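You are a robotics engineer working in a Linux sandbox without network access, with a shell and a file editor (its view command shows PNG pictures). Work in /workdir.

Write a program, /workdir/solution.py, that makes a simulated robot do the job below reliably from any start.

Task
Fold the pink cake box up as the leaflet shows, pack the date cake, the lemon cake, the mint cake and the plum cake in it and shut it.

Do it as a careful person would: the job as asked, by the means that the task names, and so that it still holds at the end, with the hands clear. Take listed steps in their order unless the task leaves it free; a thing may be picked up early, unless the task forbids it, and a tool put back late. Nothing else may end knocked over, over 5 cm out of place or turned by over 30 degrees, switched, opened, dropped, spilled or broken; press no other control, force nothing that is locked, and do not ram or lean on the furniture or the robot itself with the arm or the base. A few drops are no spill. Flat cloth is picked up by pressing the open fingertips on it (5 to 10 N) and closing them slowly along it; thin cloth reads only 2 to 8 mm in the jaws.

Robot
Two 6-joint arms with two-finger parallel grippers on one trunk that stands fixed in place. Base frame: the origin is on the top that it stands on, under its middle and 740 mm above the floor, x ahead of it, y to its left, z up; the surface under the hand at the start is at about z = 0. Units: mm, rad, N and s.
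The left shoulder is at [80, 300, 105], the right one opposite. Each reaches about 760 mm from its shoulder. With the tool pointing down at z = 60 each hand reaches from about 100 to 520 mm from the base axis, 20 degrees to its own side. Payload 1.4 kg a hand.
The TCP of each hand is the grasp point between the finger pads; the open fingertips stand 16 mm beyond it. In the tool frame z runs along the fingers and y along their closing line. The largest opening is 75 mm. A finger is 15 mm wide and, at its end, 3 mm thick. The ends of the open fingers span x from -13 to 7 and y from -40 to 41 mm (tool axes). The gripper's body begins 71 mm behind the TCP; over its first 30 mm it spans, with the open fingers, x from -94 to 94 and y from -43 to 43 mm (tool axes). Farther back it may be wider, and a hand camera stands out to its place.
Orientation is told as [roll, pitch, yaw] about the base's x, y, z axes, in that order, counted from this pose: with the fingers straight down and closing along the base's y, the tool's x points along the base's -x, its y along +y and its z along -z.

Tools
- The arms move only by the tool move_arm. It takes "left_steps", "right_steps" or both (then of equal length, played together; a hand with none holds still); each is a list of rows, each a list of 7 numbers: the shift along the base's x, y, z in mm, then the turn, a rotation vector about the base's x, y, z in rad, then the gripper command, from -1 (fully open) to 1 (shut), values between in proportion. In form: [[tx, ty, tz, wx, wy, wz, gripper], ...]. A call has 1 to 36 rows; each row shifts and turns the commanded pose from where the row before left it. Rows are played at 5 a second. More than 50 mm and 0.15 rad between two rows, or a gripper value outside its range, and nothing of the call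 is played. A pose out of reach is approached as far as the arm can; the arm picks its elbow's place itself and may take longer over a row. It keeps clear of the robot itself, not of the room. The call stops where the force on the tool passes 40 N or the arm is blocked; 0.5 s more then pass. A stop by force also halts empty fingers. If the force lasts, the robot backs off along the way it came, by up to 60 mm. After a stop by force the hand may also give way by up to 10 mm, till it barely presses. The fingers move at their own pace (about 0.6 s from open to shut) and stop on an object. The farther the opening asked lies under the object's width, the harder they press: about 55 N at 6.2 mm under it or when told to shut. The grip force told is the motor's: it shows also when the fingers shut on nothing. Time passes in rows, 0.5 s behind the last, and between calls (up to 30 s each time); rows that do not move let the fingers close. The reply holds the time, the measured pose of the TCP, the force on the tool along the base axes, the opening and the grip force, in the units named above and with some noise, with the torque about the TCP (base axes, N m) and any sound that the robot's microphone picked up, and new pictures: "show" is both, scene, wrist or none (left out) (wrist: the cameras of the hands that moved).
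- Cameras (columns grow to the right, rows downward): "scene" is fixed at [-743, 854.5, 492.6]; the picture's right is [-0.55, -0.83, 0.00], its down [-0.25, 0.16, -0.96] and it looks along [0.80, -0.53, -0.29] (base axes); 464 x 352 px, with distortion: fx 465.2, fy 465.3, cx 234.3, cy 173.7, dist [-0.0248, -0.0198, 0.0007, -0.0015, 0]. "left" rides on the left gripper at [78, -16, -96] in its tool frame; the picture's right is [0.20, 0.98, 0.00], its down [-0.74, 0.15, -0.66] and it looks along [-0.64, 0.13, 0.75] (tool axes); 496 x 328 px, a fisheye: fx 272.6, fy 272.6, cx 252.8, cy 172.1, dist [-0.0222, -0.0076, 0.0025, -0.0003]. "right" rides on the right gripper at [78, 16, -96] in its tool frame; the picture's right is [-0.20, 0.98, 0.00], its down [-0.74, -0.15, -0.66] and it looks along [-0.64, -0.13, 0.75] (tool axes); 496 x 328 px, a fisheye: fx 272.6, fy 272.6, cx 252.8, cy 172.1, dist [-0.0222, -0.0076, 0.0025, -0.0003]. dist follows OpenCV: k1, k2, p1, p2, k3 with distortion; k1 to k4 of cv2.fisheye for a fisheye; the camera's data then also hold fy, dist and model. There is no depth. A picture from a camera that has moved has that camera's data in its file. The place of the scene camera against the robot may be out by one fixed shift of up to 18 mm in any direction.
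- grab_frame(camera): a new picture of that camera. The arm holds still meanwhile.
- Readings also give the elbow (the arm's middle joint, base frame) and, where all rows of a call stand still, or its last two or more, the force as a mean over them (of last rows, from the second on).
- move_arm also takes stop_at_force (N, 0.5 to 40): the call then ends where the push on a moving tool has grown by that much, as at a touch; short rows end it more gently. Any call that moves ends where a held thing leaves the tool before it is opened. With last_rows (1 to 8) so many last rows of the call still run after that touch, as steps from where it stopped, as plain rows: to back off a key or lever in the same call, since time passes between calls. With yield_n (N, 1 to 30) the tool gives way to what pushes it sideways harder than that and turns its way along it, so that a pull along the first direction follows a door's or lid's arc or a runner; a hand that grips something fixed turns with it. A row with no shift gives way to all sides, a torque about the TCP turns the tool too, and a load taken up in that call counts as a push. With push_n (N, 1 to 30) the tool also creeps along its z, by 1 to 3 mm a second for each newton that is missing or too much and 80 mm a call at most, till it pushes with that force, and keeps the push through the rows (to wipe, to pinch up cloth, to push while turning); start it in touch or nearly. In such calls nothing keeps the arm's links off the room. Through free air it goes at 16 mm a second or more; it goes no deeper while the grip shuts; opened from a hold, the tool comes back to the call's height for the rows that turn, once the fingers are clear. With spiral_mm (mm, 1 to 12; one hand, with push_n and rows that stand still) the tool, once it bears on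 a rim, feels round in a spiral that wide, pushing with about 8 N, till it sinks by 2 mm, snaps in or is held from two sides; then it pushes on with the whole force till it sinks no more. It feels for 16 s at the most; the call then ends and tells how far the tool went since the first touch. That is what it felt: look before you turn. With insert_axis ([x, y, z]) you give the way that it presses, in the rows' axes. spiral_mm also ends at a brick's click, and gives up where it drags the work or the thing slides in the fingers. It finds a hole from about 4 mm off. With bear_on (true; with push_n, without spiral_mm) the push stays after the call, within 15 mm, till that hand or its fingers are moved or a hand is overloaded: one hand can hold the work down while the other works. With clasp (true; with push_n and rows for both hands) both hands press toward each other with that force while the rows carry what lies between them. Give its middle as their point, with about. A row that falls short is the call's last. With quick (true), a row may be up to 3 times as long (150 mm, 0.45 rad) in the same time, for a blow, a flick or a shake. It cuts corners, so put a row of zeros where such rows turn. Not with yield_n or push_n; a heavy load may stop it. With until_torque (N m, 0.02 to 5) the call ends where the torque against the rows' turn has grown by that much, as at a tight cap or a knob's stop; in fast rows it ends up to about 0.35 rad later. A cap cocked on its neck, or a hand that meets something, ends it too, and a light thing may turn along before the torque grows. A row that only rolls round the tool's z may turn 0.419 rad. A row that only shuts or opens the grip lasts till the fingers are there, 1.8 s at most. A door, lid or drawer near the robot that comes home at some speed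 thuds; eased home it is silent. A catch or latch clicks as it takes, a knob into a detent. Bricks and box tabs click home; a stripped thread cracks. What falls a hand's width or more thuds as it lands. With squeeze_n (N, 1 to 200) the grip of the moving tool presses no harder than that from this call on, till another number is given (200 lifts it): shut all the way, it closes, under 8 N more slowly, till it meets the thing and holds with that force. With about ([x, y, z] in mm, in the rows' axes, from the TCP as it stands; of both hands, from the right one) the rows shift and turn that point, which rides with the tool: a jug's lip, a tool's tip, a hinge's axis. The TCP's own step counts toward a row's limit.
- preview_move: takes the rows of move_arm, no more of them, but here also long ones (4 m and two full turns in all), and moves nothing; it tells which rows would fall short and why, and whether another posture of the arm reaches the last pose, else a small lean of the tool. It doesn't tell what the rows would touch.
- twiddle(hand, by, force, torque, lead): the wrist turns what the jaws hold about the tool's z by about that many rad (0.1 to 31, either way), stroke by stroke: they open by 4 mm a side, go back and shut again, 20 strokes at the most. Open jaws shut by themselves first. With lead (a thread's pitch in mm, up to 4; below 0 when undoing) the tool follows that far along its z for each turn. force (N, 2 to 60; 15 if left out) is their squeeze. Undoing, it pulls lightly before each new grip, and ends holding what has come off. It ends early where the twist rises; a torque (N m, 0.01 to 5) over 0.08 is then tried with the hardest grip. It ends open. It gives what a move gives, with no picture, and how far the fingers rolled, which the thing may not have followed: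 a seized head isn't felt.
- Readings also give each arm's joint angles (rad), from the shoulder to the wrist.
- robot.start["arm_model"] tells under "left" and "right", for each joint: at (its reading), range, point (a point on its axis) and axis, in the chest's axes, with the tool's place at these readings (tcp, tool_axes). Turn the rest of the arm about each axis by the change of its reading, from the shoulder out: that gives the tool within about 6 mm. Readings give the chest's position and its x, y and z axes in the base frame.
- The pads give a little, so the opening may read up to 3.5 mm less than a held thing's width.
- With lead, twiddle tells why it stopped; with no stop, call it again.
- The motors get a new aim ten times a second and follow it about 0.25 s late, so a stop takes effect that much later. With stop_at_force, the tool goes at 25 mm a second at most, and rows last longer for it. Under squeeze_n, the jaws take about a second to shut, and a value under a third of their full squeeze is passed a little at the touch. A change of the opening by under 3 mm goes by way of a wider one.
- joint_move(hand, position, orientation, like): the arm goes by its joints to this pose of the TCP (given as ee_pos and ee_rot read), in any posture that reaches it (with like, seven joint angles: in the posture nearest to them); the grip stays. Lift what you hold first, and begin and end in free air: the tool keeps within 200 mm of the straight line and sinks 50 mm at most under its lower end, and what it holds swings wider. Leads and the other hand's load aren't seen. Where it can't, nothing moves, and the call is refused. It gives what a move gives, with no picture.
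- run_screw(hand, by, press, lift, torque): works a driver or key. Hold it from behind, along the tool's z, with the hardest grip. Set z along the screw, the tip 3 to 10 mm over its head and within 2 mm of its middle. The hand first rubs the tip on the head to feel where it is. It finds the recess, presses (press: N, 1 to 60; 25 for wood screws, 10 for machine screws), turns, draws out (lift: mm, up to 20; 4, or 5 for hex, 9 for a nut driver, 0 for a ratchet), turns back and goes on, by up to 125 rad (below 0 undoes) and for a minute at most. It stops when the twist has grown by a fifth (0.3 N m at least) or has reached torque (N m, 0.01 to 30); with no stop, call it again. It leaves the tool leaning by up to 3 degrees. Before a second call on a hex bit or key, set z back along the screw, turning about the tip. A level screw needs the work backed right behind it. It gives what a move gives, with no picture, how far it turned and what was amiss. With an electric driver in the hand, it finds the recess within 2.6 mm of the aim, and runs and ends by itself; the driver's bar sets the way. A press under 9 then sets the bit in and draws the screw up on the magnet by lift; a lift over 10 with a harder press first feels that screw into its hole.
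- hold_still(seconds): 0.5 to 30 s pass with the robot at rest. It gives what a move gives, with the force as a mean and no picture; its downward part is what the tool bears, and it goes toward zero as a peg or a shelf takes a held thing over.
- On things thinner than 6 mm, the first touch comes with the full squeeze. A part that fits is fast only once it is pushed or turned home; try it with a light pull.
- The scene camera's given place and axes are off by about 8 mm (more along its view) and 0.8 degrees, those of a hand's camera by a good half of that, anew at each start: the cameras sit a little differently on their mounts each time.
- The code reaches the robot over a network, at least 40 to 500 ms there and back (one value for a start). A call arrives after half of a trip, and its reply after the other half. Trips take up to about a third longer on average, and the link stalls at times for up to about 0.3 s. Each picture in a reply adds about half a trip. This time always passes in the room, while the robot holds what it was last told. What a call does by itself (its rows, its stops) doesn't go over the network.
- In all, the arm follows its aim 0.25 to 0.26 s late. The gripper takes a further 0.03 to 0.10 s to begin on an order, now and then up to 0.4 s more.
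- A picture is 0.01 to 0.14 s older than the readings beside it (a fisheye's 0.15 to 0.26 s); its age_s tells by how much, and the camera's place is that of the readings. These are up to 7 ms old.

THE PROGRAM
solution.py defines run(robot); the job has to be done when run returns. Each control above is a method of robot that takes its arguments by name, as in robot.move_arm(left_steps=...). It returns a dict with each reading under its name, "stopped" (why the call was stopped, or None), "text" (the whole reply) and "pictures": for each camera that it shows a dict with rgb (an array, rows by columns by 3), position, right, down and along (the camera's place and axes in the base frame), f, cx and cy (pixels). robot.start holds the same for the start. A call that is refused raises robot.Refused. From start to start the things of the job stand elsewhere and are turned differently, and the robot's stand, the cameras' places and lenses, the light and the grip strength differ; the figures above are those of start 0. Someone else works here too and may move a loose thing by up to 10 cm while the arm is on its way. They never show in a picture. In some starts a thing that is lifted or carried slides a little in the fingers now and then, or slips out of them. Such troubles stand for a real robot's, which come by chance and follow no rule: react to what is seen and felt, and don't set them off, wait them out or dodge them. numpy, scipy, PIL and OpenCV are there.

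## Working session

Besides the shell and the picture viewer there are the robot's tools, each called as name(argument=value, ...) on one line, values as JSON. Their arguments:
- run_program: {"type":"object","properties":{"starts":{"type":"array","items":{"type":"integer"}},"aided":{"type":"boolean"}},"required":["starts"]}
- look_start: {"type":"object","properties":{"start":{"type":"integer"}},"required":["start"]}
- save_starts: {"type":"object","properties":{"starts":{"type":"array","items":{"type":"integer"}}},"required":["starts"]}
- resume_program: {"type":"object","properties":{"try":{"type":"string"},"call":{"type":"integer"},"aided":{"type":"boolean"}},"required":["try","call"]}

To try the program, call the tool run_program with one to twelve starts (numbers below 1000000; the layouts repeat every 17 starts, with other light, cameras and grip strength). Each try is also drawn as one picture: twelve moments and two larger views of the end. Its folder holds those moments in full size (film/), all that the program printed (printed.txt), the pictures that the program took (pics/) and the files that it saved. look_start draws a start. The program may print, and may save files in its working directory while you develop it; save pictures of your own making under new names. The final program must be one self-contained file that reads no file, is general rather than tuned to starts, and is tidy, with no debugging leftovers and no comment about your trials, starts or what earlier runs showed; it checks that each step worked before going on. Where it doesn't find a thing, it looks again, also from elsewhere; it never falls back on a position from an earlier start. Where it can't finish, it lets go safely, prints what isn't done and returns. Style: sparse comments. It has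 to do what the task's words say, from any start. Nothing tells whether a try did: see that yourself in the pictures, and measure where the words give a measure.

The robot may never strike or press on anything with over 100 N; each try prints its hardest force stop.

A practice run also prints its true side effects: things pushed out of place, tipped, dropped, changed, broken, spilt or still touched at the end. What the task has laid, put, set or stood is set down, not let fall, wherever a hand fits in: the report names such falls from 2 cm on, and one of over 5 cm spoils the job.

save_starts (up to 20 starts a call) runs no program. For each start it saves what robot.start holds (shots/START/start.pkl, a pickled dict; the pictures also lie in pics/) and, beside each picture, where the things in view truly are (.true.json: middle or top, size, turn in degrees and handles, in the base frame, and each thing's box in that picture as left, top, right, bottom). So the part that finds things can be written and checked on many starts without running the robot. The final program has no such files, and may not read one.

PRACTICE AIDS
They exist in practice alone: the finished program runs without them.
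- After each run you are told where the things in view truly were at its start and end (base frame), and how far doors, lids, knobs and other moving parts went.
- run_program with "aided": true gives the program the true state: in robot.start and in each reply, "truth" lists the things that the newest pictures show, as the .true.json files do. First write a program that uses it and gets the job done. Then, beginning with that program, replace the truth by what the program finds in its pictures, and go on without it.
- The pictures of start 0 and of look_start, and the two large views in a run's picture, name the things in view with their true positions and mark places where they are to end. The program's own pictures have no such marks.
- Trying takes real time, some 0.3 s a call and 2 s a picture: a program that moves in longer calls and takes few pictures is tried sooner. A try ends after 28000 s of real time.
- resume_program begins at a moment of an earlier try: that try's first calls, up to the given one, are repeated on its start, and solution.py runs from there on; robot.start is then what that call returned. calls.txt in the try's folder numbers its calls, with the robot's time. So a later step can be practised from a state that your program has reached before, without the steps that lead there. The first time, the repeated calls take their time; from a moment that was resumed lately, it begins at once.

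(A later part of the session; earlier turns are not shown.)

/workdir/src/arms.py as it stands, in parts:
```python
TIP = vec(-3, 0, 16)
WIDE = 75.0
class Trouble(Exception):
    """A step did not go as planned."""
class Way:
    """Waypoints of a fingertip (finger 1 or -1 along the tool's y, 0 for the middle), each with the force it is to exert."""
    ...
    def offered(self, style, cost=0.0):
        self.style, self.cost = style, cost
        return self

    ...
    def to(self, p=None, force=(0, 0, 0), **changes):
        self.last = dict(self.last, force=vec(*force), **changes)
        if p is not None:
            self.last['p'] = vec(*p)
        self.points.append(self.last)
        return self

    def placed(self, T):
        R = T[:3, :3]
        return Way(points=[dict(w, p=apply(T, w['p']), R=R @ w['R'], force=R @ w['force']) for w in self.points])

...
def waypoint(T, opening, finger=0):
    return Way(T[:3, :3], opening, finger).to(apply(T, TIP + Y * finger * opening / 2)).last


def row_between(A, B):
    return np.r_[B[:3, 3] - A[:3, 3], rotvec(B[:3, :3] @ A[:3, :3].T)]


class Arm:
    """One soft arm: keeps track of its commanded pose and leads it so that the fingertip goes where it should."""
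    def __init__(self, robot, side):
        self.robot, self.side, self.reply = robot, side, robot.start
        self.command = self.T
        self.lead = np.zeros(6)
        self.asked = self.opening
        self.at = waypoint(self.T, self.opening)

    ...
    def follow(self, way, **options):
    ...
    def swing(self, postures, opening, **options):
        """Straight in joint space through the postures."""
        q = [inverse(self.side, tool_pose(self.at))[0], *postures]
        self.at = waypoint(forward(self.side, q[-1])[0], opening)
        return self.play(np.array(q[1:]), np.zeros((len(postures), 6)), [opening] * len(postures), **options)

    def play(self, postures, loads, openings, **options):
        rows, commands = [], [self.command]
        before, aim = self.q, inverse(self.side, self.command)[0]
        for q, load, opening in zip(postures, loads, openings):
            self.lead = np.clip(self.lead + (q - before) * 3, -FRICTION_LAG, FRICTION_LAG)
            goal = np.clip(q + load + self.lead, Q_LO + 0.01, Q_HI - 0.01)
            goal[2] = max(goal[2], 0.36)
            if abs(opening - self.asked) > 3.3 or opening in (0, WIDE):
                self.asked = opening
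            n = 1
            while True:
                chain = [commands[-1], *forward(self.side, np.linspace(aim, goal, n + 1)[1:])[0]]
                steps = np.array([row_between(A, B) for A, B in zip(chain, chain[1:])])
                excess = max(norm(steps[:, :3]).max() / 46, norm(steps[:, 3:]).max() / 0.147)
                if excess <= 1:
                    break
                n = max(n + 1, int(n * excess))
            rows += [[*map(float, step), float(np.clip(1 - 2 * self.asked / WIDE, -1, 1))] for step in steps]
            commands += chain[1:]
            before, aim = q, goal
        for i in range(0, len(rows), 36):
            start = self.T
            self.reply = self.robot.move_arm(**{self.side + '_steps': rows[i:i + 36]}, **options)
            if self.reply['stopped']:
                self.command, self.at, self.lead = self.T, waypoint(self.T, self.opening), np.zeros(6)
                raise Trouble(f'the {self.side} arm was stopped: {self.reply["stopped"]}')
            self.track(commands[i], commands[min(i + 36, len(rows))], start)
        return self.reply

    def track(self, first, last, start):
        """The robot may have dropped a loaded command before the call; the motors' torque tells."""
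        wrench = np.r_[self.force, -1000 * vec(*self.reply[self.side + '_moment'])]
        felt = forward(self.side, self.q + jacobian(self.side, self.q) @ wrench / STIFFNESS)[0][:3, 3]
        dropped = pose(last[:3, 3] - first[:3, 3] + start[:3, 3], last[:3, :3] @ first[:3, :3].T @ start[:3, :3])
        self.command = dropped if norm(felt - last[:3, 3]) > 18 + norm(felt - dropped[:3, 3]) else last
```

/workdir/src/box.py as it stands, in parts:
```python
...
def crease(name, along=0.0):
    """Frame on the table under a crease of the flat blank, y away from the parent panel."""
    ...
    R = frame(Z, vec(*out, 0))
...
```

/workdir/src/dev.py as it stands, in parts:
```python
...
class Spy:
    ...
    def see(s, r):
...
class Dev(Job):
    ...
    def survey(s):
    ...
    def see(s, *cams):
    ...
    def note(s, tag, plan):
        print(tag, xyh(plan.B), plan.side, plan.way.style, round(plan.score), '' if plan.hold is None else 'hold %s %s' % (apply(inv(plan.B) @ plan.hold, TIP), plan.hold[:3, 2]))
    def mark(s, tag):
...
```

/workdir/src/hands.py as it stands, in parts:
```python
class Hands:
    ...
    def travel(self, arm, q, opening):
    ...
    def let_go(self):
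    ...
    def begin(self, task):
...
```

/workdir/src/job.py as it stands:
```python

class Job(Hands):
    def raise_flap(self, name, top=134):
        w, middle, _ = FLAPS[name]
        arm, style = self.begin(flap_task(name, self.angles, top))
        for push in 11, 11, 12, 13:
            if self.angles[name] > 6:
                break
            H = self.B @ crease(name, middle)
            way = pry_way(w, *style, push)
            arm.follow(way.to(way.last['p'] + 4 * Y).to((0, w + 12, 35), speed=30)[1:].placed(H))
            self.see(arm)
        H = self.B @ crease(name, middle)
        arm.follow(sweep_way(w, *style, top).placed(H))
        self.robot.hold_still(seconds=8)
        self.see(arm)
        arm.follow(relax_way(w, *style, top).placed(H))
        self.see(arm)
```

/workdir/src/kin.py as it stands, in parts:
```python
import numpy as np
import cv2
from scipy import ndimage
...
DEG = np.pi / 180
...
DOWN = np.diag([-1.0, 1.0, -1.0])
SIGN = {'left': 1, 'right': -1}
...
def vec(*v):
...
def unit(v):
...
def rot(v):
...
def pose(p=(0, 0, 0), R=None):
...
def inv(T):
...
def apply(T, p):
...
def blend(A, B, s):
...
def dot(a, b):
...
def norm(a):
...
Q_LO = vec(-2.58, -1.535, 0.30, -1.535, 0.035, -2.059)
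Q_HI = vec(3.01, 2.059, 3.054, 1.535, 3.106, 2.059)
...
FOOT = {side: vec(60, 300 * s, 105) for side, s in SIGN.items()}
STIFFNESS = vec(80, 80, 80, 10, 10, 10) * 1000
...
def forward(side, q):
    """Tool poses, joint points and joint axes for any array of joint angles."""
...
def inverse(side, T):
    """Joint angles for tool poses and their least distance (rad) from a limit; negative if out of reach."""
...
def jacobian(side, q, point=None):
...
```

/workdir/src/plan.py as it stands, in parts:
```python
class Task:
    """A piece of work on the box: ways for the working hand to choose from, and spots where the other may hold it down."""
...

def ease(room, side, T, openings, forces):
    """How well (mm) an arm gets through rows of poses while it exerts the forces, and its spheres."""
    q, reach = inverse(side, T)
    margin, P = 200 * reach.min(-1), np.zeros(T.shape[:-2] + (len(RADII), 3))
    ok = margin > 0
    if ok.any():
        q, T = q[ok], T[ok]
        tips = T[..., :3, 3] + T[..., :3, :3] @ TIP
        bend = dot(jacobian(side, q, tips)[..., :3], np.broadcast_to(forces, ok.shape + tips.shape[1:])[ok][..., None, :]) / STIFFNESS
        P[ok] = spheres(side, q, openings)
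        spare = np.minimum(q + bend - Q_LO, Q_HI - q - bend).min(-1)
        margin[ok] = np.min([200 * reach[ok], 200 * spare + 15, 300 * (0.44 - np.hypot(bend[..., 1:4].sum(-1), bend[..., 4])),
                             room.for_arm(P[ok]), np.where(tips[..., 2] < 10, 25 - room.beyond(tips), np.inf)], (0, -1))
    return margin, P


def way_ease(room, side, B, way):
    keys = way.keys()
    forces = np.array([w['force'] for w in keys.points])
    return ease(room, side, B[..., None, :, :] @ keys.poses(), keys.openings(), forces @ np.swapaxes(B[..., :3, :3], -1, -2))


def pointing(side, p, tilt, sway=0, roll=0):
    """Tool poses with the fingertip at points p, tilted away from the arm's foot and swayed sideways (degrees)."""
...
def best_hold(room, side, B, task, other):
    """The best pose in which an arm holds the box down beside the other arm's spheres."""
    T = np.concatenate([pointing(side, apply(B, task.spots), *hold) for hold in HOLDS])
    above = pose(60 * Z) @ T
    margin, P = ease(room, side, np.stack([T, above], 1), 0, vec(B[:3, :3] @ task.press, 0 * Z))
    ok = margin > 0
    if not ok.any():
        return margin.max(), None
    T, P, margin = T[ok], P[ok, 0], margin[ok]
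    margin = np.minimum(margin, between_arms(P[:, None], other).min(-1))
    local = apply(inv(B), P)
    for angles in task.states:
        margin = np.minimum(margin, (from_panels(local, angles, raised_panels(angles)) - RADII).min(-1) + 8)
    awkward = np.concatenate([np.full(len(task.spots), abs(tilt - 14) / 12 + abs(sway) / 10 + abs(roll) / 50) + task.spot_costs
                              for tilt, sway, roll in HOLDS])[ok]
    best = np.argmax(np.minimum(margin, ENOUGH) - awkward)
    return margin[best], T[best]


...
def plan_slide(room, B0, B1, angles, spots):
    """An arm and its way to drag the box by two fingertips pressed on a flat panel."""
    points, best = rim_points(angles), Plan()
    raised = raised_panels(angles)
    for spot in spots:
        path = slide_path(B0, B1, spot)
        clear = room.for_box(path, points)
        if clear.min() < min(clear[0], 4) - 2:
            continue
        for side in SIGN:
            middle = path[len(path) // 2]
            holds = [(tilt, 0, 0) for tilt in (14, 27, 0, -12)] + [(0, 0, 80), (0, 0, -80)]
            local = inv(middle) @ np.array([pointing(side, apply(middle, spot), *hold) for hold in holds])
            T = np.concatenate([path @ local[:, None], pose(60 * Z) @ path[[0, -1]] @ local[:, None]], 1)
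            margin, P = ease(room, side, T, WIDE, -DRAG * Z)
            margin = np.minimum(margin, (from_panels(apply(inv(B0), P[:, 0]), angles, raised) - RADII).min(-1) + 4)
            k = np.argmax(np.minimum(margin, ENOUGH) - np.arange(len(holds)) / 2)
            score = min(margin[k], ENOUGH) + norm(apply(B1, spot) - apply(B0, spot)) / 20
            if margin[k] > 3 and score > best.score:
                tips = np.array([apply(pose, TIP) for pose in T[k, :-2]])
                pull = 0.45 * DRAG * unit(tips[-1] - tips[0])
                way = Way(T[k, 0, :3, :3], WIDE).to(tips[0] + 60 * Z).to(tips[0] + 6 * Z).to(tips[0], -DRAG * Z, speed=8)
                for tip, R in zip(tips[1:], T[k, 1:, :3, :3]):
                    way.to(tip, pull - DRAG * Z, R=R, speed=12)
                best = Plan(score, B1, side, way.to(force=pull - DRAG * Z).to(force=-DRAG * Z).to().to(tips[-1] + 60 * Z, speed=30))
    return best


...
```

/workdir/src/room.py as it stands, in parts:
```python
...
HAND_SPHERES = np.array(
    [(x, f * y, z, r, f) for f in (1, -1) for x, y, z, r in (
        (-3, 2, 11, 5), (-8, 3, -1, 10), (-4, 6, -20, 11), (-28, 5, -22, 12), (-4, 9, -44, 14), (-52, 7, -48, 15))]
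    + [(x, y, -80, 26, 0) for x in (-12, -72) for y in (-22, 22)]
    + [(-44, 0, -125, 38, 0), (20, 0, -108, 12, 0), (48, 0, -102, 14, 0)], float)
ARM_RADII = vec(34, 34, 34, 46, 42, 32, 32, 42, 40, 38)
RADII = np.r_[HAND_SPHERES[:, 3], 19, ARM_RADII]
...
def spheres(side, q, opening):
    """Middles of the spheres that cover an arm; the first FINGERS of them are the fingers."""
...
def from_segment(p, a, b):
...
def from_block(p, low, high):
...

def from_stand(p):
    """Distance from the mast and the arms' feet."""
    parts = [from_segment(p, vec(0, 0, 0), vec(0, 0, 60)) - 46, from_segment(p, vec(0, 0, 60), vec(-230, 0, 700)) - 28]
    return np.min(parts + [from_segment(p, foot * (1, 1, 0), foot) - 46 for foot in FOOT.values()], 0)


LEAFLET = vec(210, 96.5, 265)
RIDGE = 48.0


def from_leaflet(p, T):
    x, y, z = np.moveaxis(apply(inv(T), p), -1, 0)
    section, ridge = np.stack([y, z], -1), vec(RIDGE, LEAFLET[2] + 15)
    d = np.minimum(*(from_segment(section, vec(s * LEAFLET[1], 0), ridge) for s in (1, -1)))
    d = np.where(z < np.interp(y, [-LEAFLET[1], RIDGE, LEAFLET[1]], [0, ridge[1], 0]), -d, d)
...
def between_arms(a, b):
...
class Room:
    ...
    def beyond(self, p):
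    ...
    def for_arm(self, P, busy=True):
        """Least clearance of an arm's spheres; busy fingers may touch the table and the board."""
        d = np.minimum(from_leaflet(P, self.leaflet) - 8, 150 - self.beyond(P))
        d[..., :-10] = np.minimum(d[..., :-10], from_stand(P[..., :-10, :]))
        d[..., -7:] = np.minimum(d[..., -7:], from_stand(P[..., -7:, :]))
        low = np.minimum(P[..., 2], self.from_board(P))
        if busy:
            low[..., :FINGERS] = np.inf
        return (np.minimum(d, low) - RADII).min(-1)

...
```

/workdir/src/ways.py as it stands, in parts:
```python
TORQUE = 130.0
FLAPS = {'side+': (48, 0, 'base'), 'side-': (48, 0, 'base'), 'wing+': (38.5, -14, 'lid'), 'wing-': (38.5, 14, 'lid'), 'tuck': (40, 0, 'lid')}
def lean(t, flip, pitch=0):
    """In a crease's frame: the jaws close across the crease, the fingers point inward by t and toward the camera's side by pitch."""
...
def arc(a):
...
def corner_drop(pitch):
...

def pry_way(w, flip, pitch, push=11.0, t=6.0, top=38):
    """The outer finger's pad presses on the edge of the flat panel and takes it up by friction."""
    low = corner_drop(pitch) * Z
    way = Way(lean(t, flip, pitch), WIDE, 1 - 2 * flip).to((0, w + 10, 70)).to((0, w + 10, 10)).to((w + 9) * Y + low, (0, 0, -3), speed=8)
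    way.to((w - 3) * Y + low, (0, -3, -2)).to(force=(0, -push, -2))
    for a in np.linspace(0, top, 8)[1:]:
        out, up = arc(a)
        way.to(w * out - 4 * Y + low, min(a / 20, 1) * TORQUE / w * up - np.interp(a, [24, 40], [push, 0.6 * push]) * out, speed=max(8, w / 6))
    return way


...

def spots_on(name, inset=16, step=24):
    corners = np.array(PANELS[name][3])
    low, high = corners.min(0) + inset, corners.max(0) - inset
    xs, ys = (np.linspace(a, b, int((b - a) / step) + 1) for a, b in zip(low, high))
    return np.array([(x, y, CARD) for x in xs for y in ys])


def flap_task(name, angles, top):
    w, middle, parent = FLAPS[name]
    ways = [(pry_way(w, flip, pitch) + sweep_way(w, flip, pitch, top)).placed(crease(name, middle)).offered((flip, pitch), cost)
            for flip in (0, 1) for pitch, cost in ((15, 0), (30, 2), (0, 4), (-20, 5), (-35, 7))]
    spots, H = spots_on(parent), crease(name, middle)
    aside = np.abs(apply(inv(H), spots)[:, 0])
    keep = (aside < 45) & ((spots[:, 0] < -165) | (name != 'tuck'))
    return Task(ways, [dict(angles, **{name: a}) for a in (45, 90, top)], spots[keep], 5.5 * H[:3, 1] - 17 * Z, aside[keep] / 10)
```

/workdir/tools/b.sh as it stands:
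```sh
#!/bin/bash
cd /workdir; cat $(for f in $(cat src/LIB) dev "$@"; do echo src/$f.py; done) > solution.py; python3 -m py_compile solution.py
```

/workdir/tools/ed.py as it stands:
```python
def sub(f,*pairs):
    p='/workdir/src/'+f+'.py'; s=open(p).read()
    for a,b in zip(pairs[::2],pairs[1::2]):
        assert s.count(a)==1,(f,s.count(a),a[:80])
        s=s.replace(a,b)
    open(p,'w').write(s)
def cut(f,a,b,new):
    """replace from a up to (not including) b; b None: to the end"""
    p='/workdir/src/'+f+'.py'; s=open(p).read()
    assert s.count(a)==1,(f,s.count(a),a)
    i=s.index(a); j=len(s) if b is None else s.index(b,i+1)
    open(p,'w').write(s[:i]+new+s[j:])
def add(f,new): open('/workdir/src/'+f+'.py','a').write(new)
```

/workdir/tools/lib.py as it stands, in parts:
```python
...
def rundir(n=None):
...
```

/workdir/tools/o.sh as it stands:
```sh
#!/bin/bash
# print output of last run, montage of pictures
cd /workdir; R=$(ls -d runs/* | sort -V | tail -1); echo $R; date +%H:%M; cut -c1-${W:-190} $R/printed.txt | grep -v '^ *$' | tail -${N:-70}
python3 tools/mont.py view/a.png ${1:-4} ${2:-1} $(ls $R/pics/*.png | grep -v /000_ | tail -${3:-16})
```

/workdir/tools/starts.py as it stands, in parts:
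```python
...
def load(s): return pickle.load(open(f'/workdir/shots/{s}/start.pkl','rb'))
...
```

```bash
cd /workdir && cat > src/t1.py <<'E'

def probe(d, arm, A, T, g):
    q, reach = inverse(arm.side, A)
    if reach < 0.01 or inverse(arm.side, T)[1] < 0.01: return None
    chain = [arm.command, *forward(arm.side, np.linspace(arm.q, q, 9)[1:])[0], T]
    r = d.spy.robot.preview_move(**{arm.side + '_steps': [[*row_between(a, b), g] for a, b in zip(chain, chain[1:])]})
    return r['text']

def main(d):
    d.survey()
    out = []
    rng = np.random.default_rng(1)
    L, R = d.L, d.R
    d.travel(L, inverse('left', pointing('left', vec(300, 380, 120), 10))[0], 75)
    for k, (hold, F, o) in enumerate((((27, 0, 0), 2, 75), ((27, 0, 0), 17, 75), ((20, 0, 80), 2, 75), ((20, 0, -80), 2, 0))):
        L.swing([L.q], o)
        spot = vec(305, 120, 3)
        d.hold(R, pointing('right', spot, *hold), vec(0, 0, -F))
        for i in range(220):
            p = spot + (rng.uniform(-90, 90), rng.uniform(-30, 30), rng.uniform(0, 70))
            style = (rng.uniform(-15, 35), rng.uniform(-30, 30), rng.uniform(-110, 110))
            T = pointing('left', p, *style); A = pose(vec(0, 260, 20)) @ T
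            text = probe(d, L, A, T, 1 - o / 37.5)
            if text: out.append((k, o, R.T, R.command, A, T, text))
        d.let_go()
    pickle.dump(out, open('probe.pkl', 'wb'))
    print(len(out))
E
tools/b.sh t1
```

```text
(no output)
```

run_program(starts=[1], aided=true)

```text
start 1: the program ran to its end; ended at 198 s after 663 calls; force stops 0; side effects: none; picture: runs/038_start1/film.png
truly, at the start (base frame, mm): pink cake box middle [316.0, 192.0, 2.0], turned 103.0 degrees; date cake middle [674.0, 112.0, 20.0], turned 104.0 degrees; pink cake box inside top [314.0, 192.0, 3.0], turned 103.0 degrees; lemon cake middle [659.0, 201.0, 20.0], turned 100.0 degrees; mint cake middle [570.0, 185.0, 20.0], turned 104.0 degrees; plum cake middle [585.0, 97.0, 20.0], turned 92.0 degrees; pink cake box right front ear middle [402.0, 320.0, 2.0], turned to -0.0 degrees (shut 90.0, open 0.0); pink cake box front wall middle [424.0, 217.0, 2.0], turned to -0.0 degrees (shut 90.0, open 0.0); pink cake box wall top middle [451.0, 223.0, 2.0], turned to -0.0 degrees (shut 90.0, open 0.0); pink cake box inner wall middle [477.0, 230.0, 2.0], turned to 0.0 degrees (shut 90.0, open 0.0); pink cake box right side middle [292.0, 295.0, 2.0], turned to 0.0 degrees (shut 90.0, open 0.0); pink cake box left front ear middle [449.0, 115.0, 2.0], turned to -0.0 degrees (shut 90.0, open 0.0); pink cake box right back ear middle [185.0, 270.0, 2.0], turned to 0.0 degrees (shut 90.0, open 0.0); pink cake box left side middle [340.0, 89.0, 2.0], turned to 0.0 degrees (shut 90.0, open 0.0); cake box leaflet middle [601.0, -169.0, 133.0], turned 166.0 degrees; pink cake box back wall middle [208.0, 167.0, 2.0], turned to -0.0 degrees (shut 90.0, open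 0.0)
truly, at the end (base frame, mm): pink cake box middle [317.0, 194.0, 2.0], turned 103.0 degrees; date cake middle [674.0, 112.0, 20.0], turned 104.0 degrees; pink cake box inside top [315.0, 193.0, 3.0], turned 103.0 degrees; lemon cake middle [659.0, 201.0, 20.0], turned 100.0 degrees; mint cake middle [570.0, 185.0, 20.0], turned 104.0 degrees; plum cake middle [585.0, 97.0, 20.0], turned 92.0 degrees; pink cake box left side middle [341.0, 91.0, 2.0], turned to 0.1 degrees (shut 90.0, open 0.0); pink cake box left back ear middle [234.0, 66.0, 2.0], turned to 0.4 degrees (shut 90.0, open 0.0); pink cake box back wall middle [209.0, 168.0, 2.0], turned to 0.0 degrees (shut 90.0, open 0.0); pink cake box right side middle [293.0, 297.0, 2.0], turned to -0.0 degrees (shut 90.0, open 0.0); pink cake box left front ear middle [450.0, 116.0, 2.0], turned to -0.0 degrees (shut 90.0, open 0.0); pink cake box front wall middle [425.0, 219.0, 2.0], turned to 0.7 degrees (shut 90.0, open 0.0); pink cake box right front ear middle [402.0, 322.0, 2.0], turned to 0.4 degrees (shut 90.0, open 0.0); pink cake box wall top middle [451.0, 225.0, 2.0], turned to 0.2 degrees (shut 90.0, open 0.0); pink cake box right back ear middle [186.0, 271.0, 2.0], turned to 0.0 degrees (shut 90.0, open 0.0); pink cake box left lid wing middle [125.0, 51.0, 2.0], turned to 0.0 degrees (shut 90.0, open 0.0)
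truly, parts that move: pink cake box right front ear turns from 90 (shut) to 0 (open) degrees: -0 at the start, -0 to 0.5 on the way, 0.4 at the end; pink cake box front wall turns from 90 (shut) to 0 (open) degrees: -0 at the start, -0 to 0.8 on the way, 0.7 at the end; pink cake box wall top turns from 90 (shut) to 0 (open) degrees: -0 at the start, -0 to 0.2 on the way, 0.2 at the end; pink cake box inner wall turns from 90 (shut) to 0 (open) degrees: 0 at the start, 0 to 0 on the way, 0 at the end; pink cake box right side turns from 90 (shut) to 0 (open) degrees: 0 at the start, 0 to 0 on the way, -0 at the end; pink cake box left front ear turns from 90 (shut) to 0 (open) degrees: -0 at the start, -0 to -0 on the way, -0 at the end; pink cake box right back ear turns from 90 (shut) to 0 (open) degrees: 0 at the start, 0 to 0 on the way, 0 at the end; pink cake box left side turns from 90 (shut) to 0 (open) degrees: 0 at the start, 0 to 0.1 on the way, 0.1 at the end
```

```bash
cd /workdir && cat runs/038*/printed.txt | cut -c1-200 | head; cat > /tmp/fit2.py <<'E'
exec(open('/workdir/tools/lib.py').read())
import re,collections
out=pickle.load(open(rundir(38)+'/probe.pkl','rb'))
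D=[]
for k,o,RT,RC,A,T,text in out:
    m=re.search(r'\(row (\d+): ([^;]*); short by ([\d.]+) mm and ([\d.]+)',text)
    if m and m[1]=='9' and 'other' in m[2]:
        E=pose(float(m[3])*unit(A[:3,3]-T[:3,3]))@T
        D.append((k,o,RT,RC,E))
E
cat > /tmp/a.py <<'E'
exec(open('/tmp/fit2.py').read())
for kk in range(4):
    for use in 2,3:
        v=[];C=collections.defaultdict(list)
        for r in D:
            if r[0]!=kk: continue
            a=spheres('left',inverse('left',r[4])[0],r[1]); b=spheres('right',inverse('right',r[use])[0],0)
            d=norm(a[:,None]-b)-RADII[:,None]-RADII; v.append(d.min()); C[divmod(int(d.argmin()),len(RADII))].append(d.min())
        print(kk,use,len(v),np.percentile(v,[0,5,25,50,75,95,100]).round())
        if use==2: print('    ',{k:(len(x),round(np.mean(x))) for k,x in sorted(C.items()) if len(x)>2})
E
python3 /tmp/a.py
```

```text
   #0 truth box (316,192,13)
646
                                                                                                                                                                                                        
0 2 138 [-43. -32. -24. -11.   1.  18.  34.]
     {(5, 15): (3, -10), (10, 14): (6, -15), (10, 15): (3, -18), (11, 14): (6, -17), (11, 15): (16, -6), (12, 14): (3, -14), (12, 15): (9, -29), (14, 14): (3, -6), (14, 15): (14, -24), (15, 15): (12, -9), (19, 15): (13, -9), (19, 29): (4, 15), (28, 29): (7, -4), (29, 29): (19, 3)}
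0 3 138 [-46. -31. -18.  -4.   2.  18.  35.]
1 2 154 [-37. -26.  -9.  -3.   5.  12.  23.]
     {(10, 11): (3, 11), (10, 14): (10, 3), (10, 15): (13, -1), (11, 15): (17, 5), (12, 14): (3, 9), (12, 15): (10, -2), (14, 14): (4, 10), (14, 15): (21, 2), (14, 29): (3, 4), (15, 15): (6, -7), (19, 13): (3, -15), (19, 15): (12, -10), (19, 16): (5, -10), (19, 29): (4, -12), (28, 29): (4, -6), (29, 29): (22, -20)}
1 3 154 [-21.  -5.   7.  13.  20.  26.  36.]
2 2 127 [-29. -25.  -9.   0.  10.  27.  37.]
     {(8, 12): (4, -1), (9, 14): (3, 19), (10, 12): (5, -2), (10, 14): (11, -8), (11, 14): (8, -5), (12, 14): (5, -16), (14, 14): (6, 0), (14, 29): (4, 23), (15, 29): (3, 19), (19, 14): (14, 7), (19, 15): (5, -15), (19, 16): (3, -11), (19, 29): (15, 13), (28, 29): (19, -4), (29, 29): (11, -1)}
2 3 127 [-26. -17.  -4.   2.  11.  20.  31.]
3 2 117 [-27. -19. -10.  -4.   5.  15.  30.]
     {(8, 13): (3, -2), (12, 13): (4, -11), (12, 15): (4, -9), (12, 19): (5, -8), (14, 13): (7, -9), (14, 19): (5, -11), (14, 29): (13, 10), (16, 29): (3, 4), (19, 13): (8, -11), (19, 16): (3, -8), (19, 17): (3, -8), (19, 29): (8, 11), (28, 29): (5, -5), (29, 29): (24, -2)}
3 3 117 [-19. -12.  -3.   1.   6.  15.  19.]
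```

```bash
cd /workdir && cat > /tmp/a.py <<'E'
exec(open('/tmp/fit2.py').read())
ks=np.array([r[0] for r in D]); O=np.array([r[1] for r in D],float)
E=np.array([r[4] for r in D]); qL=inverse('left',E)[0]
def model(v,side,q,o):
    T,pts,ax=forward(side,q)
    f=v[:24].reshape(6,4); b=v[24:32].reshape(2,4); c=v[32:47].reshape(5,3); s=SIGN[side]
    loc=[(x,g*y,z,r,g) for g in(1,-1) for x,y,z,r in f]+[(x,g*y,z,r,0) for x,y,z,r in b for g in (-1,0,1)]+[(x,-s*16*max(x,0)/78,z,r,0) for x,z,r in c]
    loc=np.array(loc); P=(loc[:,:3]+Y*loc[:,4:]*o[:,None,None]/2)@np.swapaxes(T[:,:3,:3],1,2)+T[:,None,:3,3]
    A=spheres(side,q,0)[:,-10:]; hand=pts[:,4]; A[:,-1]=hand+v[47]*s*ax[:,4]; A[:,-2]=hand+v[48]*s*ax[:,4]
    return np.concatenate([P,A],1),np.r_[loc[:,3],ARM_RADII[:-3],v[49:52]]
v0=np.r_[HAND_SPHERES[:6,:4].ravel(),-10,25,-84,18,-78,25,-84,18, -44,-90,30,-44,-125,30,20,-108,10,48,-102,10,78,-96,17, 45,0,34,34,34, 15]
for use in 2,3,(2,3):
    qR=[inverse('right',np.array([r[u] for r in D]))[0] for u in np.atleast_1d(use)]
    def clear(v):
        a,r=model(v,'left',qL,O)
        return np.min([(norm(a[:,:,None]-model(v,'right',q,0*O)[0][:,None])-r[:,None]-r).min((1,2)) for q in qR],0)-v[52]
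    wt=np.r_[np.full(24,0.8),np.full(28,0.3),0.1]
    r=least_squares(lambda v:np.r_[clear(v),wt*(v-v0)],v0,loss='soft_l1',f_scale=4,max_nfev=40); v=r.x
    print(use,round(r.cost),[np.percentile(clear(v)[ks==k],[5,50,95]).round() for k in range(4)]); print(v[:24].round(),v[24:32].round(),v[32:47].round(),v[47:].round(),sep='\n')
E
python3 /tmp/a.py
```

```text
2 6770 [array([-9.,  0., 10.]), array([-18.,  -1.,   7.]), array([-10.,   1.,  13.]), array([-10.,   0.,  10.])]
[ -4.   1.  11.   4.  -5.  21.   1.  15.   2.  18. -23.   7. -27.   6. -34.  11.  -2.  22. -49.  11. -73.  14. -51.  14.]
[ -27.   53.  -91.   10. -104.   54.  -85.   16.]
[ -39.  -82.   10.  -39. -142.   28.   18. -116.    7.   55.  -94.   12.  100. -112.   23.]
[ 63. -17.  34.  39.  34.  -9.]
3 4468 [array([-7., -1.,  6.]), array([-7.,  1.,  9.]), array([-8., -0.,  9.]), array([-10.,  -1.,   8.])]
[ -3.  -7.  12.   5. -10.   7.  -2.   8.  -3.   7. -21.  10. -48.   8. -20.   9.  -4.  18. -60.  17. -82.  18. -46.  13.]
[-33.  43. -84.   8. -98.  53. -77.   8.]
[ -49.  -91.    9.  -43. -150.   33.   20. -121.   16.   44. -107.    2.   85. -108.   21.]
[72. 18. 57. 30. 36. -6.]
(2, 3) 5830 [array([-7., -0.,  9.]), array([-19.,   0.,   9.]), array([-7.,  0., 11.]), array([-10.,  -0.,  10.])]
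[ -3.   2.  11.   5. -11.   8.   3.  11.  -1.   7. -19.   8. -29.   5. -23.   9.  -3.  28. -46.  13. -68.  26. -45.  16.]
[ -14.   48.  -83.   10. -100.   56.  -74.   14.]
[ -44.  -90.   11.  -42. -125.   24.   18. -111.    6.   39. -122.   13.   88. -112.   26.]
[ 71.  -3.  34.  38.  34. -13.]
```

```bash
cd /workdir && cat > /tmp/e.py <<'E'
exec(open('tools/ed.py').read())
cut('arms','        for i in range(0, len(rows), 36):',None,'''        for i in range(0, len(rows), 36):
            self.reply = self.robot.move_arm(**{self.side + '_steps': rows[i:i + 36]}, **options)
            if self.reply['stopped']:
                self.command, self.at, self.lead, self.trust = self.T, waypoint(self.T, self.opening), np.zeros(6), 2
                raise Trouble(f'the {self.side} arm was stopped: {self.reply["stopped"]}')
            self.track(commands[min(i + 36, len(rows))])
        return self.reply

    def felt_command(self):
        wrench = np.r_[self.force, -1000 * vec(*self.reply[self.side + '_moment'])]
        return forward(self.side, self.q + jacobian(self.side, self.q) @ wrench / STIFFNESS)[0]

    def track(self, expected):
        """The robot may have dropped or cut short a command; the motors' torque tells where it now lies."""
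        felt = self.felt_command()
        if 'short by' in self.reply['text'] or norm(felt[:3, 3] - expected[:3, 3]) > 20:
            self.trust = 0
        self.trust += 1
        self.command = blend(expected, felt, 1 / self.trust)
''')
sub('arms',"        self.command = self.T\n","        self.command, self.trust = self.T, 20\n")
cut('room','def from_stand(p):','LEAFLET =','''def from_stand(p):
    """Distance from the mast and the arms' feet."""
    parts = [from_segment(p, vec(0, 0, 0), vec(0, 0, 45)) - 46, from_segment(p, vec(0, 0, 60), vec(-230, 0, 700)) - 26]
    return np.min(parts + [from_segment(p, foot * (1, 1, 0), foot) - 46 for foot in FOOT.values()], 0)


def from_body(p):
    """Distance from the zone round the stand that the robot keeps its hands out of."""
    p = np.stack([p[..., 0], np.abs(p[..., 1]), p[..., 2]], -1)
    return np.min([from_segment(p, vec(0, 0, 0), vec(0, 0, 45)) - 54, from_segment(p, vec(0, 0, 60), vec(-230, 0, 700)) - 36,
                   from_segment(p, vec(60, 300, 0), vec(60, 300, 100)) - 71, from_block(p, vec(-140, 195, 0), vec(94, 405, 43)) - 8], 0)


''')
sub('room',"""        d[..., :-10] = np.minimum(d[..., :-10], from_stand(P[..., :-10, :]))
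""","""        d[..., :-10] = np.minimum(d[..., :-10], from_body(P[..., :-10, :]))
""")
cut('plan','def ease(','def way_ease','''def ease(room, side, T, openings, forces):
    """How well (mm) an arm gets through rows of poses while it exerts the forces; its spheres, as they stand and as commanded."""
    q, reach = inverse(side, T)
    margin, P = 200 * reach.min(-1), np.zeros(T.shape[:-2] + (2, len(RADII), 3))
    ok = margin > 0
    if ok.any():
        q, T = q[ok], T[ok]
        tips = T[..., :3, 3] + T[..., :3, :3] @ TIP
        bend = dot(jacobian(side, q, tips)[..., :3], np.broadcast_to(forces, ok.shape + tips.shape[1:])[ok][..., None, :]) / STIFFNESS
        real, commanded = spheres(side, q, openings), spheres(side, q + bend, openings)
        P[ok] = np.stack([real, commanded], -3)
        spare = np.minimum(q + bend - Q_LO, Q_HI - q - bend).min(-1)
        margin[ok] = np.min([200 * reach[ok], 200 * spare + 15, 300 * (0.44 - np.hypot(bend[..., 1:4].sum(-1), bend[..., 4])),
                             room.for_arm(real), (from_body(commanded[..., :-10, :]) - RADII[:-10]).min(-1) + 5,
                             np.where(tips[..., 2] < 10, 25 - room.beyond(tips), np.inf)], (0, -1))
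    return margin, P


''')
sub('plan',"between_arms(P[:, None], other).min(-1))\n    local = apply(inv(B), P)","between_arms(P[:, None], other).min((-1, -2)))\n    local = apply(inv(B), P[:, 0])",
 "apply(inv(B0), P[:, 0])","apply(inv(B0), P[:, 0, 0])")
cut('ways','def pry_way(','def spots_on','''def pry_way(w, flip, pitch, push=13.5, t=6.0, top=70):
    """The outer finger's pad presses on the edge of the flat panel and takes it up by friction."""
    low = corner_drop(pitch) * Z
    way = Way(lean(t, flip, pitch), WIDE, 1 - 2 * flip).to((0, w + 10, 70)).to((0, w + 10, 10)).to((w + 9) * Y + low, (0, 0, -3), speed=8)
    way.to((w - 3) * Y + low, (0, -3, -2)).to(force=(0, -push, -2)).to(force=(0, -push, -2))
    for a in 4, 8, 12, 16, 20, 25, 30, 40, 50, 60, top:
        out, up = arc(a)
        way.to(w * out - 4 * Y + low, min(a / 20, 1) * TORQUE / w * up - np.interp(a, [25, 50, 70], [push, 5, 2]) * out)
    return way.to(w * arc(top - 35)[0] + vec(0, 8, 10), speed=10).to((0, w + 10, 70), speed=30)


def sweep_way(w, R, start, top, depth=12):
    """The shut fingers push a raised panel over."""
    r = w - depth
    way = Way(R).to(w * arc(start)[0] * Y + vec(0, 14, w + 20)).to(w * arc(start)[0] * Y + vec(0, 14, max(4, r * arc(start)[0][2] - 8)), speed=20)
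    for a in np.linspace(start + 10, top, int((top - start) / 14) + 2):
        out, up = arc(a)
        way.to(r * out - 4 * up + 1.5 * Z, TORQUE * min((a - start) / 25, 0.8 + a / 300) / r * up, speed=10)
    return way


def relax_way(w, R, top, depth=12):
    way = Way(R)
    for s in 0.75, 0.5, 0.25, 0:
        out, up = arc(top - 66 * (1 - s))
        way.to((w - depth) * out - 4 * up + 1.5 * Z, s * TORQUE / (w - depth) * up, speed=15)
    return way.to((0, 24, w + 25), speed=30)


''')
cut('ways','def flap_task',None,'''def flap_spots(name, aside_most):
    _, middle, parent = FLAPS[name]
    spots = spots_on(parent, 16, 20)
    aside, inward = np.abs(apply(inv(crease(name, middle)), spots)[:, :2].T)
    keep = (aside < aside_most) & (inward < 100)
    return spots[keep], aside[keep] / aside_most * 4


def pry_task(name, angles):
    w, middle, _ = FLAPS[name]
    H = crease(name, middle)
    ways = [pry_way(w, flip, pitch).placed(H).offered((flip, pitch), cost)
            for flip in (0, 1) for pitch, cost in ((15, 0), (30, 2), (0, 1), (-20, 3), (-35, 5))]
    spots, costs = flap_spots(name, 45)
    return Task(ways, [dict(angles, **{name: 45})], spots, 6.5 * H[:3, 1] - 17 * Z, costs)


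def sweep_task(name, angles, top):
    w, middle, _ = FLAPS[name]
    H = crease(name, middle)
    ways = []
    for t, pitch, roll in product((15, 30), (0, 20, -20), (0, 90, 180, 270)):
        R = rot(-t * DEG * X) @ rot(pitch * DEG * Y) @ rot(roll * DEG * Z) @ DOWN
        ways.append(sweep_way(w, R, angles[name], top).placed(H).offered(R, abs(pitch) / 10))
    spots, costs = flap_spots(name, 70)
    return Task(ways, [dict(angles, **{name: a}) for a in (45, 90, top)], spots, 2 * H[:3, 1] - 14 * Z, costs)
''')
sub('kin','import numpy as np\n','from itertools import product\n\nimport numpy as np\n')
open('src/job.py','w').write('''

class Job(Hands):
    def pry(self, name):
        w, middle, _ = FLAPS[name]
        arm, style = self.begin(pry_task(name, self.angles))
        for push in 13.5, 13.5, 15, 15:
            arm.follow(pry_way(w, *style, push)[1:].placed(self.B @ crease(name, middle)))
            self.see(arm)
            if self.angles[name] > 20:
                break

    def sweep(self, name, top):
        w, middle, _ = FLAPS[name]
        arm, R = self.begin(sweep_task(name, self.angles, top))
        H = self.B @ crease(name, middle)
        arm.follow(sweep_way(w, R, self.angles[name], top).placed(H))
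        self.robot.hold_still(seconds=5)
        self.see(arm)
        arm.follow(relax_way(w, R, top).placed(H))
        self.see(arm)
''')
sub('dev',"plan.way.style, round","plan.way.style if not isinstance(plan.way.style, np.ndarray) else (plan.way.style[:, 2], plan.way.style[:, 0]), round")
E
python3 /tmp/e.py; cat > src/t1.py <<'E'

def main(d):
    d.survey()
    old = Arm.track
    def track(s, e):
        print('      felt', s.side, row_between(e, s.felt_command()) * (1, 1, 1, 57, 57, 57), s.force); old(s, e)
    Arm.track = track
    for name in 'side+', 'side-':
        d.pry(name); d.mark(name)
        d.sweep(name, 134)
    d.mark('sides')
E
tools/b.sh t1
```

```text
(no output)
```

run_program(starts=[1], aided=true)

```text
start 1: the program ran to its end; ended at 151 s after 43 calls; force stops 0; side effects: cake box is still touched; picture: runs/039_start1/film.png
truly, at the start (base frame, mm): pink cake box middle [316.0, 192.0, 2.0], turned 103.0 degrees; date cake middle [674.0, 112.0, 20.0], turned 104.0 degrees; pink cake box inside top [314.0, 192.0, 3.0], turned 103.0 degrees; lemon cake middle [659.0, 201.0, 20.0], turned 100.0 degrees; mint cake middle [570.0, 185.0, 20.0], turned 104.0 degrees; plum cake middle [585.0, 97.0, 20.0], turned 92.0 degrees; pink cake box right front ear middle [402.0, 320.0, 2.0], turned to -0.0 degrees (shut 90.0, open 0.0); pink cake box front wall middle [424.0, 217.0, 2.0], turned to -0.0 degrees (shut 90.0, open 0.0); pink cake box wall top middle [451.0, 223.0, 2.0], turned to -0.0 degrees (shut 90.0, open 0.0); pink cake box inner wall middle [477.0, 230.0, 2.0], turned to 0.0 degrees (shut 90.0, open 0.0); pink cake box right side middle [292.0, 295.0, 2.0], turned to 0.0 degrees (shut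 90.0, open 0.0); pink cake box left front ear middle [449.0, 115.0, 2.0], turned to -0.0 degrees (shut 90.0, open 0.0); pink cake box right back ear middle [185.0, 270.0, 2.0], turned to 0.0 degrees (shut 90.0, open 0.0); pink cake box left side middle [340.0, 89.0, 2.0], turned to 0.0 degrees (shut 90.0, open 0.0); cake box leaflet middle [601.0, -169.0, 133.0], turned 166.0 degrees; pink cake box back wall middle [208.0, 167.0, 2.0], turned to -0.0 degrees (shut 90.0, open 0.0)
truly, at the end (base frame, mm): pink cake box middle [288.0, 151.0, 2.0], turned 102.0 degrees; date cake middle [674.0, 112.0, 20.0], turned 104.0 degrees; pink cake box inside top [286.0, 150.0, 3.0], turned 102.0 degrees; lemon cake middle [659.0, 201.0, 20.0], turned 100.0 degrees; mint cake middle [570.0, 185.0, 20.0], turned 104.0 degrees; plum cake middle [585.0, 97.0, 20.0], turned 92.0 degrees; pink cake box left side middle [308.0, 59.0, 22.0], turned to 59.6 degrees (shut 90.0, open 0.0); pink cake box front wall middle [396.0, 174.0, 2.0], turned to 0.2 degrees (shut 90.0, open 0.0); pink cake box right side middle [269.0, 237.0, 25.0], turned to 73.3 degrees (shut 90.0, open 0.0); pink cake box wall top middle [423.0, 180.0, 2.0], turned to -0.0 degrees (shut 90.0, open 0.0); pink cake box right front ear middle [379.0, 261.0, 25.0], turned to -0.0 degrees (shut 90.0, open 0.0); pink cake box left back ear middle [200.0, 36.0, 22.0], turned to 0.3 degrees (shut 90.0, open 0.0); pink cake box inner wall middle [449.0, 186.0, 2.0], turned to -0.0 degrees (shut 90.0, open 0.0); pink cake box left front ear middle [418.0, 83.0, 22.0], turned to -0.0 degrees (shut 90.0, open 0.0); pink cake box back wall middle [180.0, 127.0, 2.0], turned to 0.0 degrees (shut 90.0, open 0.0); pink cake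 box right back ear middle [161.0, 213.0, 24.0], turned to 0.0 degrees (shut 90.0, open 0.0)
truly, parts that move: pink cake box right front ear turns from 90 (shut) to 0 (open) degrees: -0 at the start, -0 to -0 on the way, -0 at the end; pink cake box front wall turns from 90 (shut) to 0 (open) degrees: -0 at the start, -0 to 0.2 on the way, 0.2 at the end; pink cake box wall top turns from 90 (shut) to 0 (open) degrees: -0 at the start, -0 to -0 on the way, -0 at the end; pink cake box inner wall turns from 90 (shut) to 0 (open) degrees: 0 at the start, 0 to 0 on the way, -0 at the end; pink cake box right side turns from 90 (shut) to 0 (open) degrees: 0 at the start, 0 to 127.3 on the way, 73.3 at the end; pink cake box left front ear turns from 90 (shut) to 0 (open) degrees: -0 at the start, -0 to -0 on the way, -0 at the end; pink cake box right back ear turns from 90 (shut) to 0 (open) degrees: 0 at the start, 0 to 0 on the way, 0 at the end; pink cake box left side turns from 90 (shut) to 0 (open) degrees: 0 at the start, 0 to 103.8 on the way, 59.6 at the end
```

```bash
cd /workdir && N=100 W=170 tools/o.sh 4 0.8
```

```text
runs/039_start1
23:36
   #0 truth box (316,192,13)
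plan (316,192,13) left (0, 15) 25 hold [-10.1  -0.    3. ] [ 0.3  0.6 -0.8]
      felt right [-2.1 -9.5 -3.9 -2.   1.1 -1. ] [-0.9 -1.9 -1. ]
      felt right [-6.   0.9 -2.  -0.1  1.2  0.2] [  2.2   9.8 -23.3]
      felt left [-11.6  -1.8   3.2  -0.4   3.5  -0.8] [-2.2 -0.7 -0.5]
   #4 truth box (317,194,13)
      felt left [-3.  -3.6 -2.3 -0.4  1.1  0. ] [0.2 0.1 1.4]
   #6 truth box (318,193,13), side+:5
      felt left [ 1.2  0.  -3.9  0.1 -0.1 -0.3] [0.8 0.8 1.1]
   #8 truth side+:30
MARK side+ 8 {'side+': 30}
      felt right [  4.7 -16.  -11.9  -4.1  -0.2  -1.7] [ 0.1 -3.3  0.8]
plan (318,193,13) left (array([ 0. , -0.3, -1. ]), array([-1.,  0.,  0.])) 23 hold [-10.1   0.    3. ] [ 0.2  0.4 -0.9]
      felt left [-2.4 -3.7 -3.8 -0.5  0.9  0.1] [ 0.1 -0.   0.9]
      felt right [ 1.4 30.4 31.5  0.5 -4.6 -1.9] [1.  1.9 1.2]
      felt right [  2.   -4.5 -15.8  -2.9   0.3  -0.2] [  1.5   7.8 -24.4]
      felt left [ 0.9 -0.4 -0.2  0.4  0.4 -0.3] [-0.6 -0.  -0.1]
   #14 truth box (321,200,13)
      felt left [ 1.6 -1.5  5.  -1.1 -1.  -0. ] [ 0.8 -5.  -3.1]
   #17 truth side+:127
      felt left [ 3.1  2.7 -4.1  1.2 -0.6 -0.3] [0.7 0.9 1.1]
   #19 truth side+:74
      felt right [ -2.4 -10.2 -11.9  -2.1   2.3   0.3] [ 0.5 -0.   1.8]
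slide (266,144,14) left None 29 
      felt right [-15.4 -16.2 -11.1  -5.3   1.7  -0.2] [-1.5 -1.9 -1.5]
      felt left [14.8 -3.7  3.7 -1.4 -3.3 -0.2] [ 2.4 -0.5  0.5]
      felt left [-1.5 -1.1 -3.2 -0.7  1.  -0.4] [-0.6 -1.2  1.3]
   #24 truth box (282,158,12)
plan (282,158,12) right (1, 0) 20 hold [-30.2   0.    3. ] [ 0.7 -0.1 -0.7]
      felt left [-1.6 -1.2  0.8  0.   0.4 -0.4] [-0.3 -0.5 -0.4]
      felt left [ 2.9 -0.7  4.4  0.1 -1.1  0.2] [  2.8  -6.2 -18.4]
      felt right [18.9 19.5 13.   4.8 -6.3 -0.8] [1.3 2.2 1.4]
   #28 truth box (287,151,12)
      felt right [-16.9 -20.8 -15.4  -6.9   4.7   0.9] [-0.6 -1.6  0.6]
      felt right [13.2 10.9 -4.6  2.1 -3.1 -0.6] [ 1.2  0.4 -0.4]
   #32 truth side-:21
MARK side- 32 {'side+': 73, 'side-': 21}
      felt left [ 1.6 -0.9  0.1 -0.6 -0.6  0.2] [0.3 0.1 1.1]
plan (287,151,12) right (array([ 0. , -0.5, -0.9]), array([ 0. ,  0.9, -0.5])) 25 hold [50.4  0.   3. ] [ 0.  -0.4 -0.9]
      felt right [-11.7  -3.2   4.   -0.7   3.8   0.4] [-1.7 -1.6 -1.5]
      felt left [17.1 -0.1  3.4 -0.2 -5.1  0.5] [3.1 0.4 1. ]
      felt left [ 1.2 -0.9 -0.4 -0.2 -0.5 -0.4] [  0.4  -3.8 -19.6]
      felt right [ 9.6  5.3 12.7  1.9 -0.6  0.1] [ 0.8 -0.3 -0.8]
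   #38 truth box (288,151,12)
      felt right [12.7 18.3 21.1  6.6 -1.7  1.5] [ 0.1  7.7 -1.2]
   #41 truth side-:104
      felt right [-10.6 -16.6 -23.8  -6.2   3.   -1.5] [ 0.3 -0.3  0.9]
   #43 truth side-:60
MARK sides 43 {'side+': 73, 'side-': 60}
```

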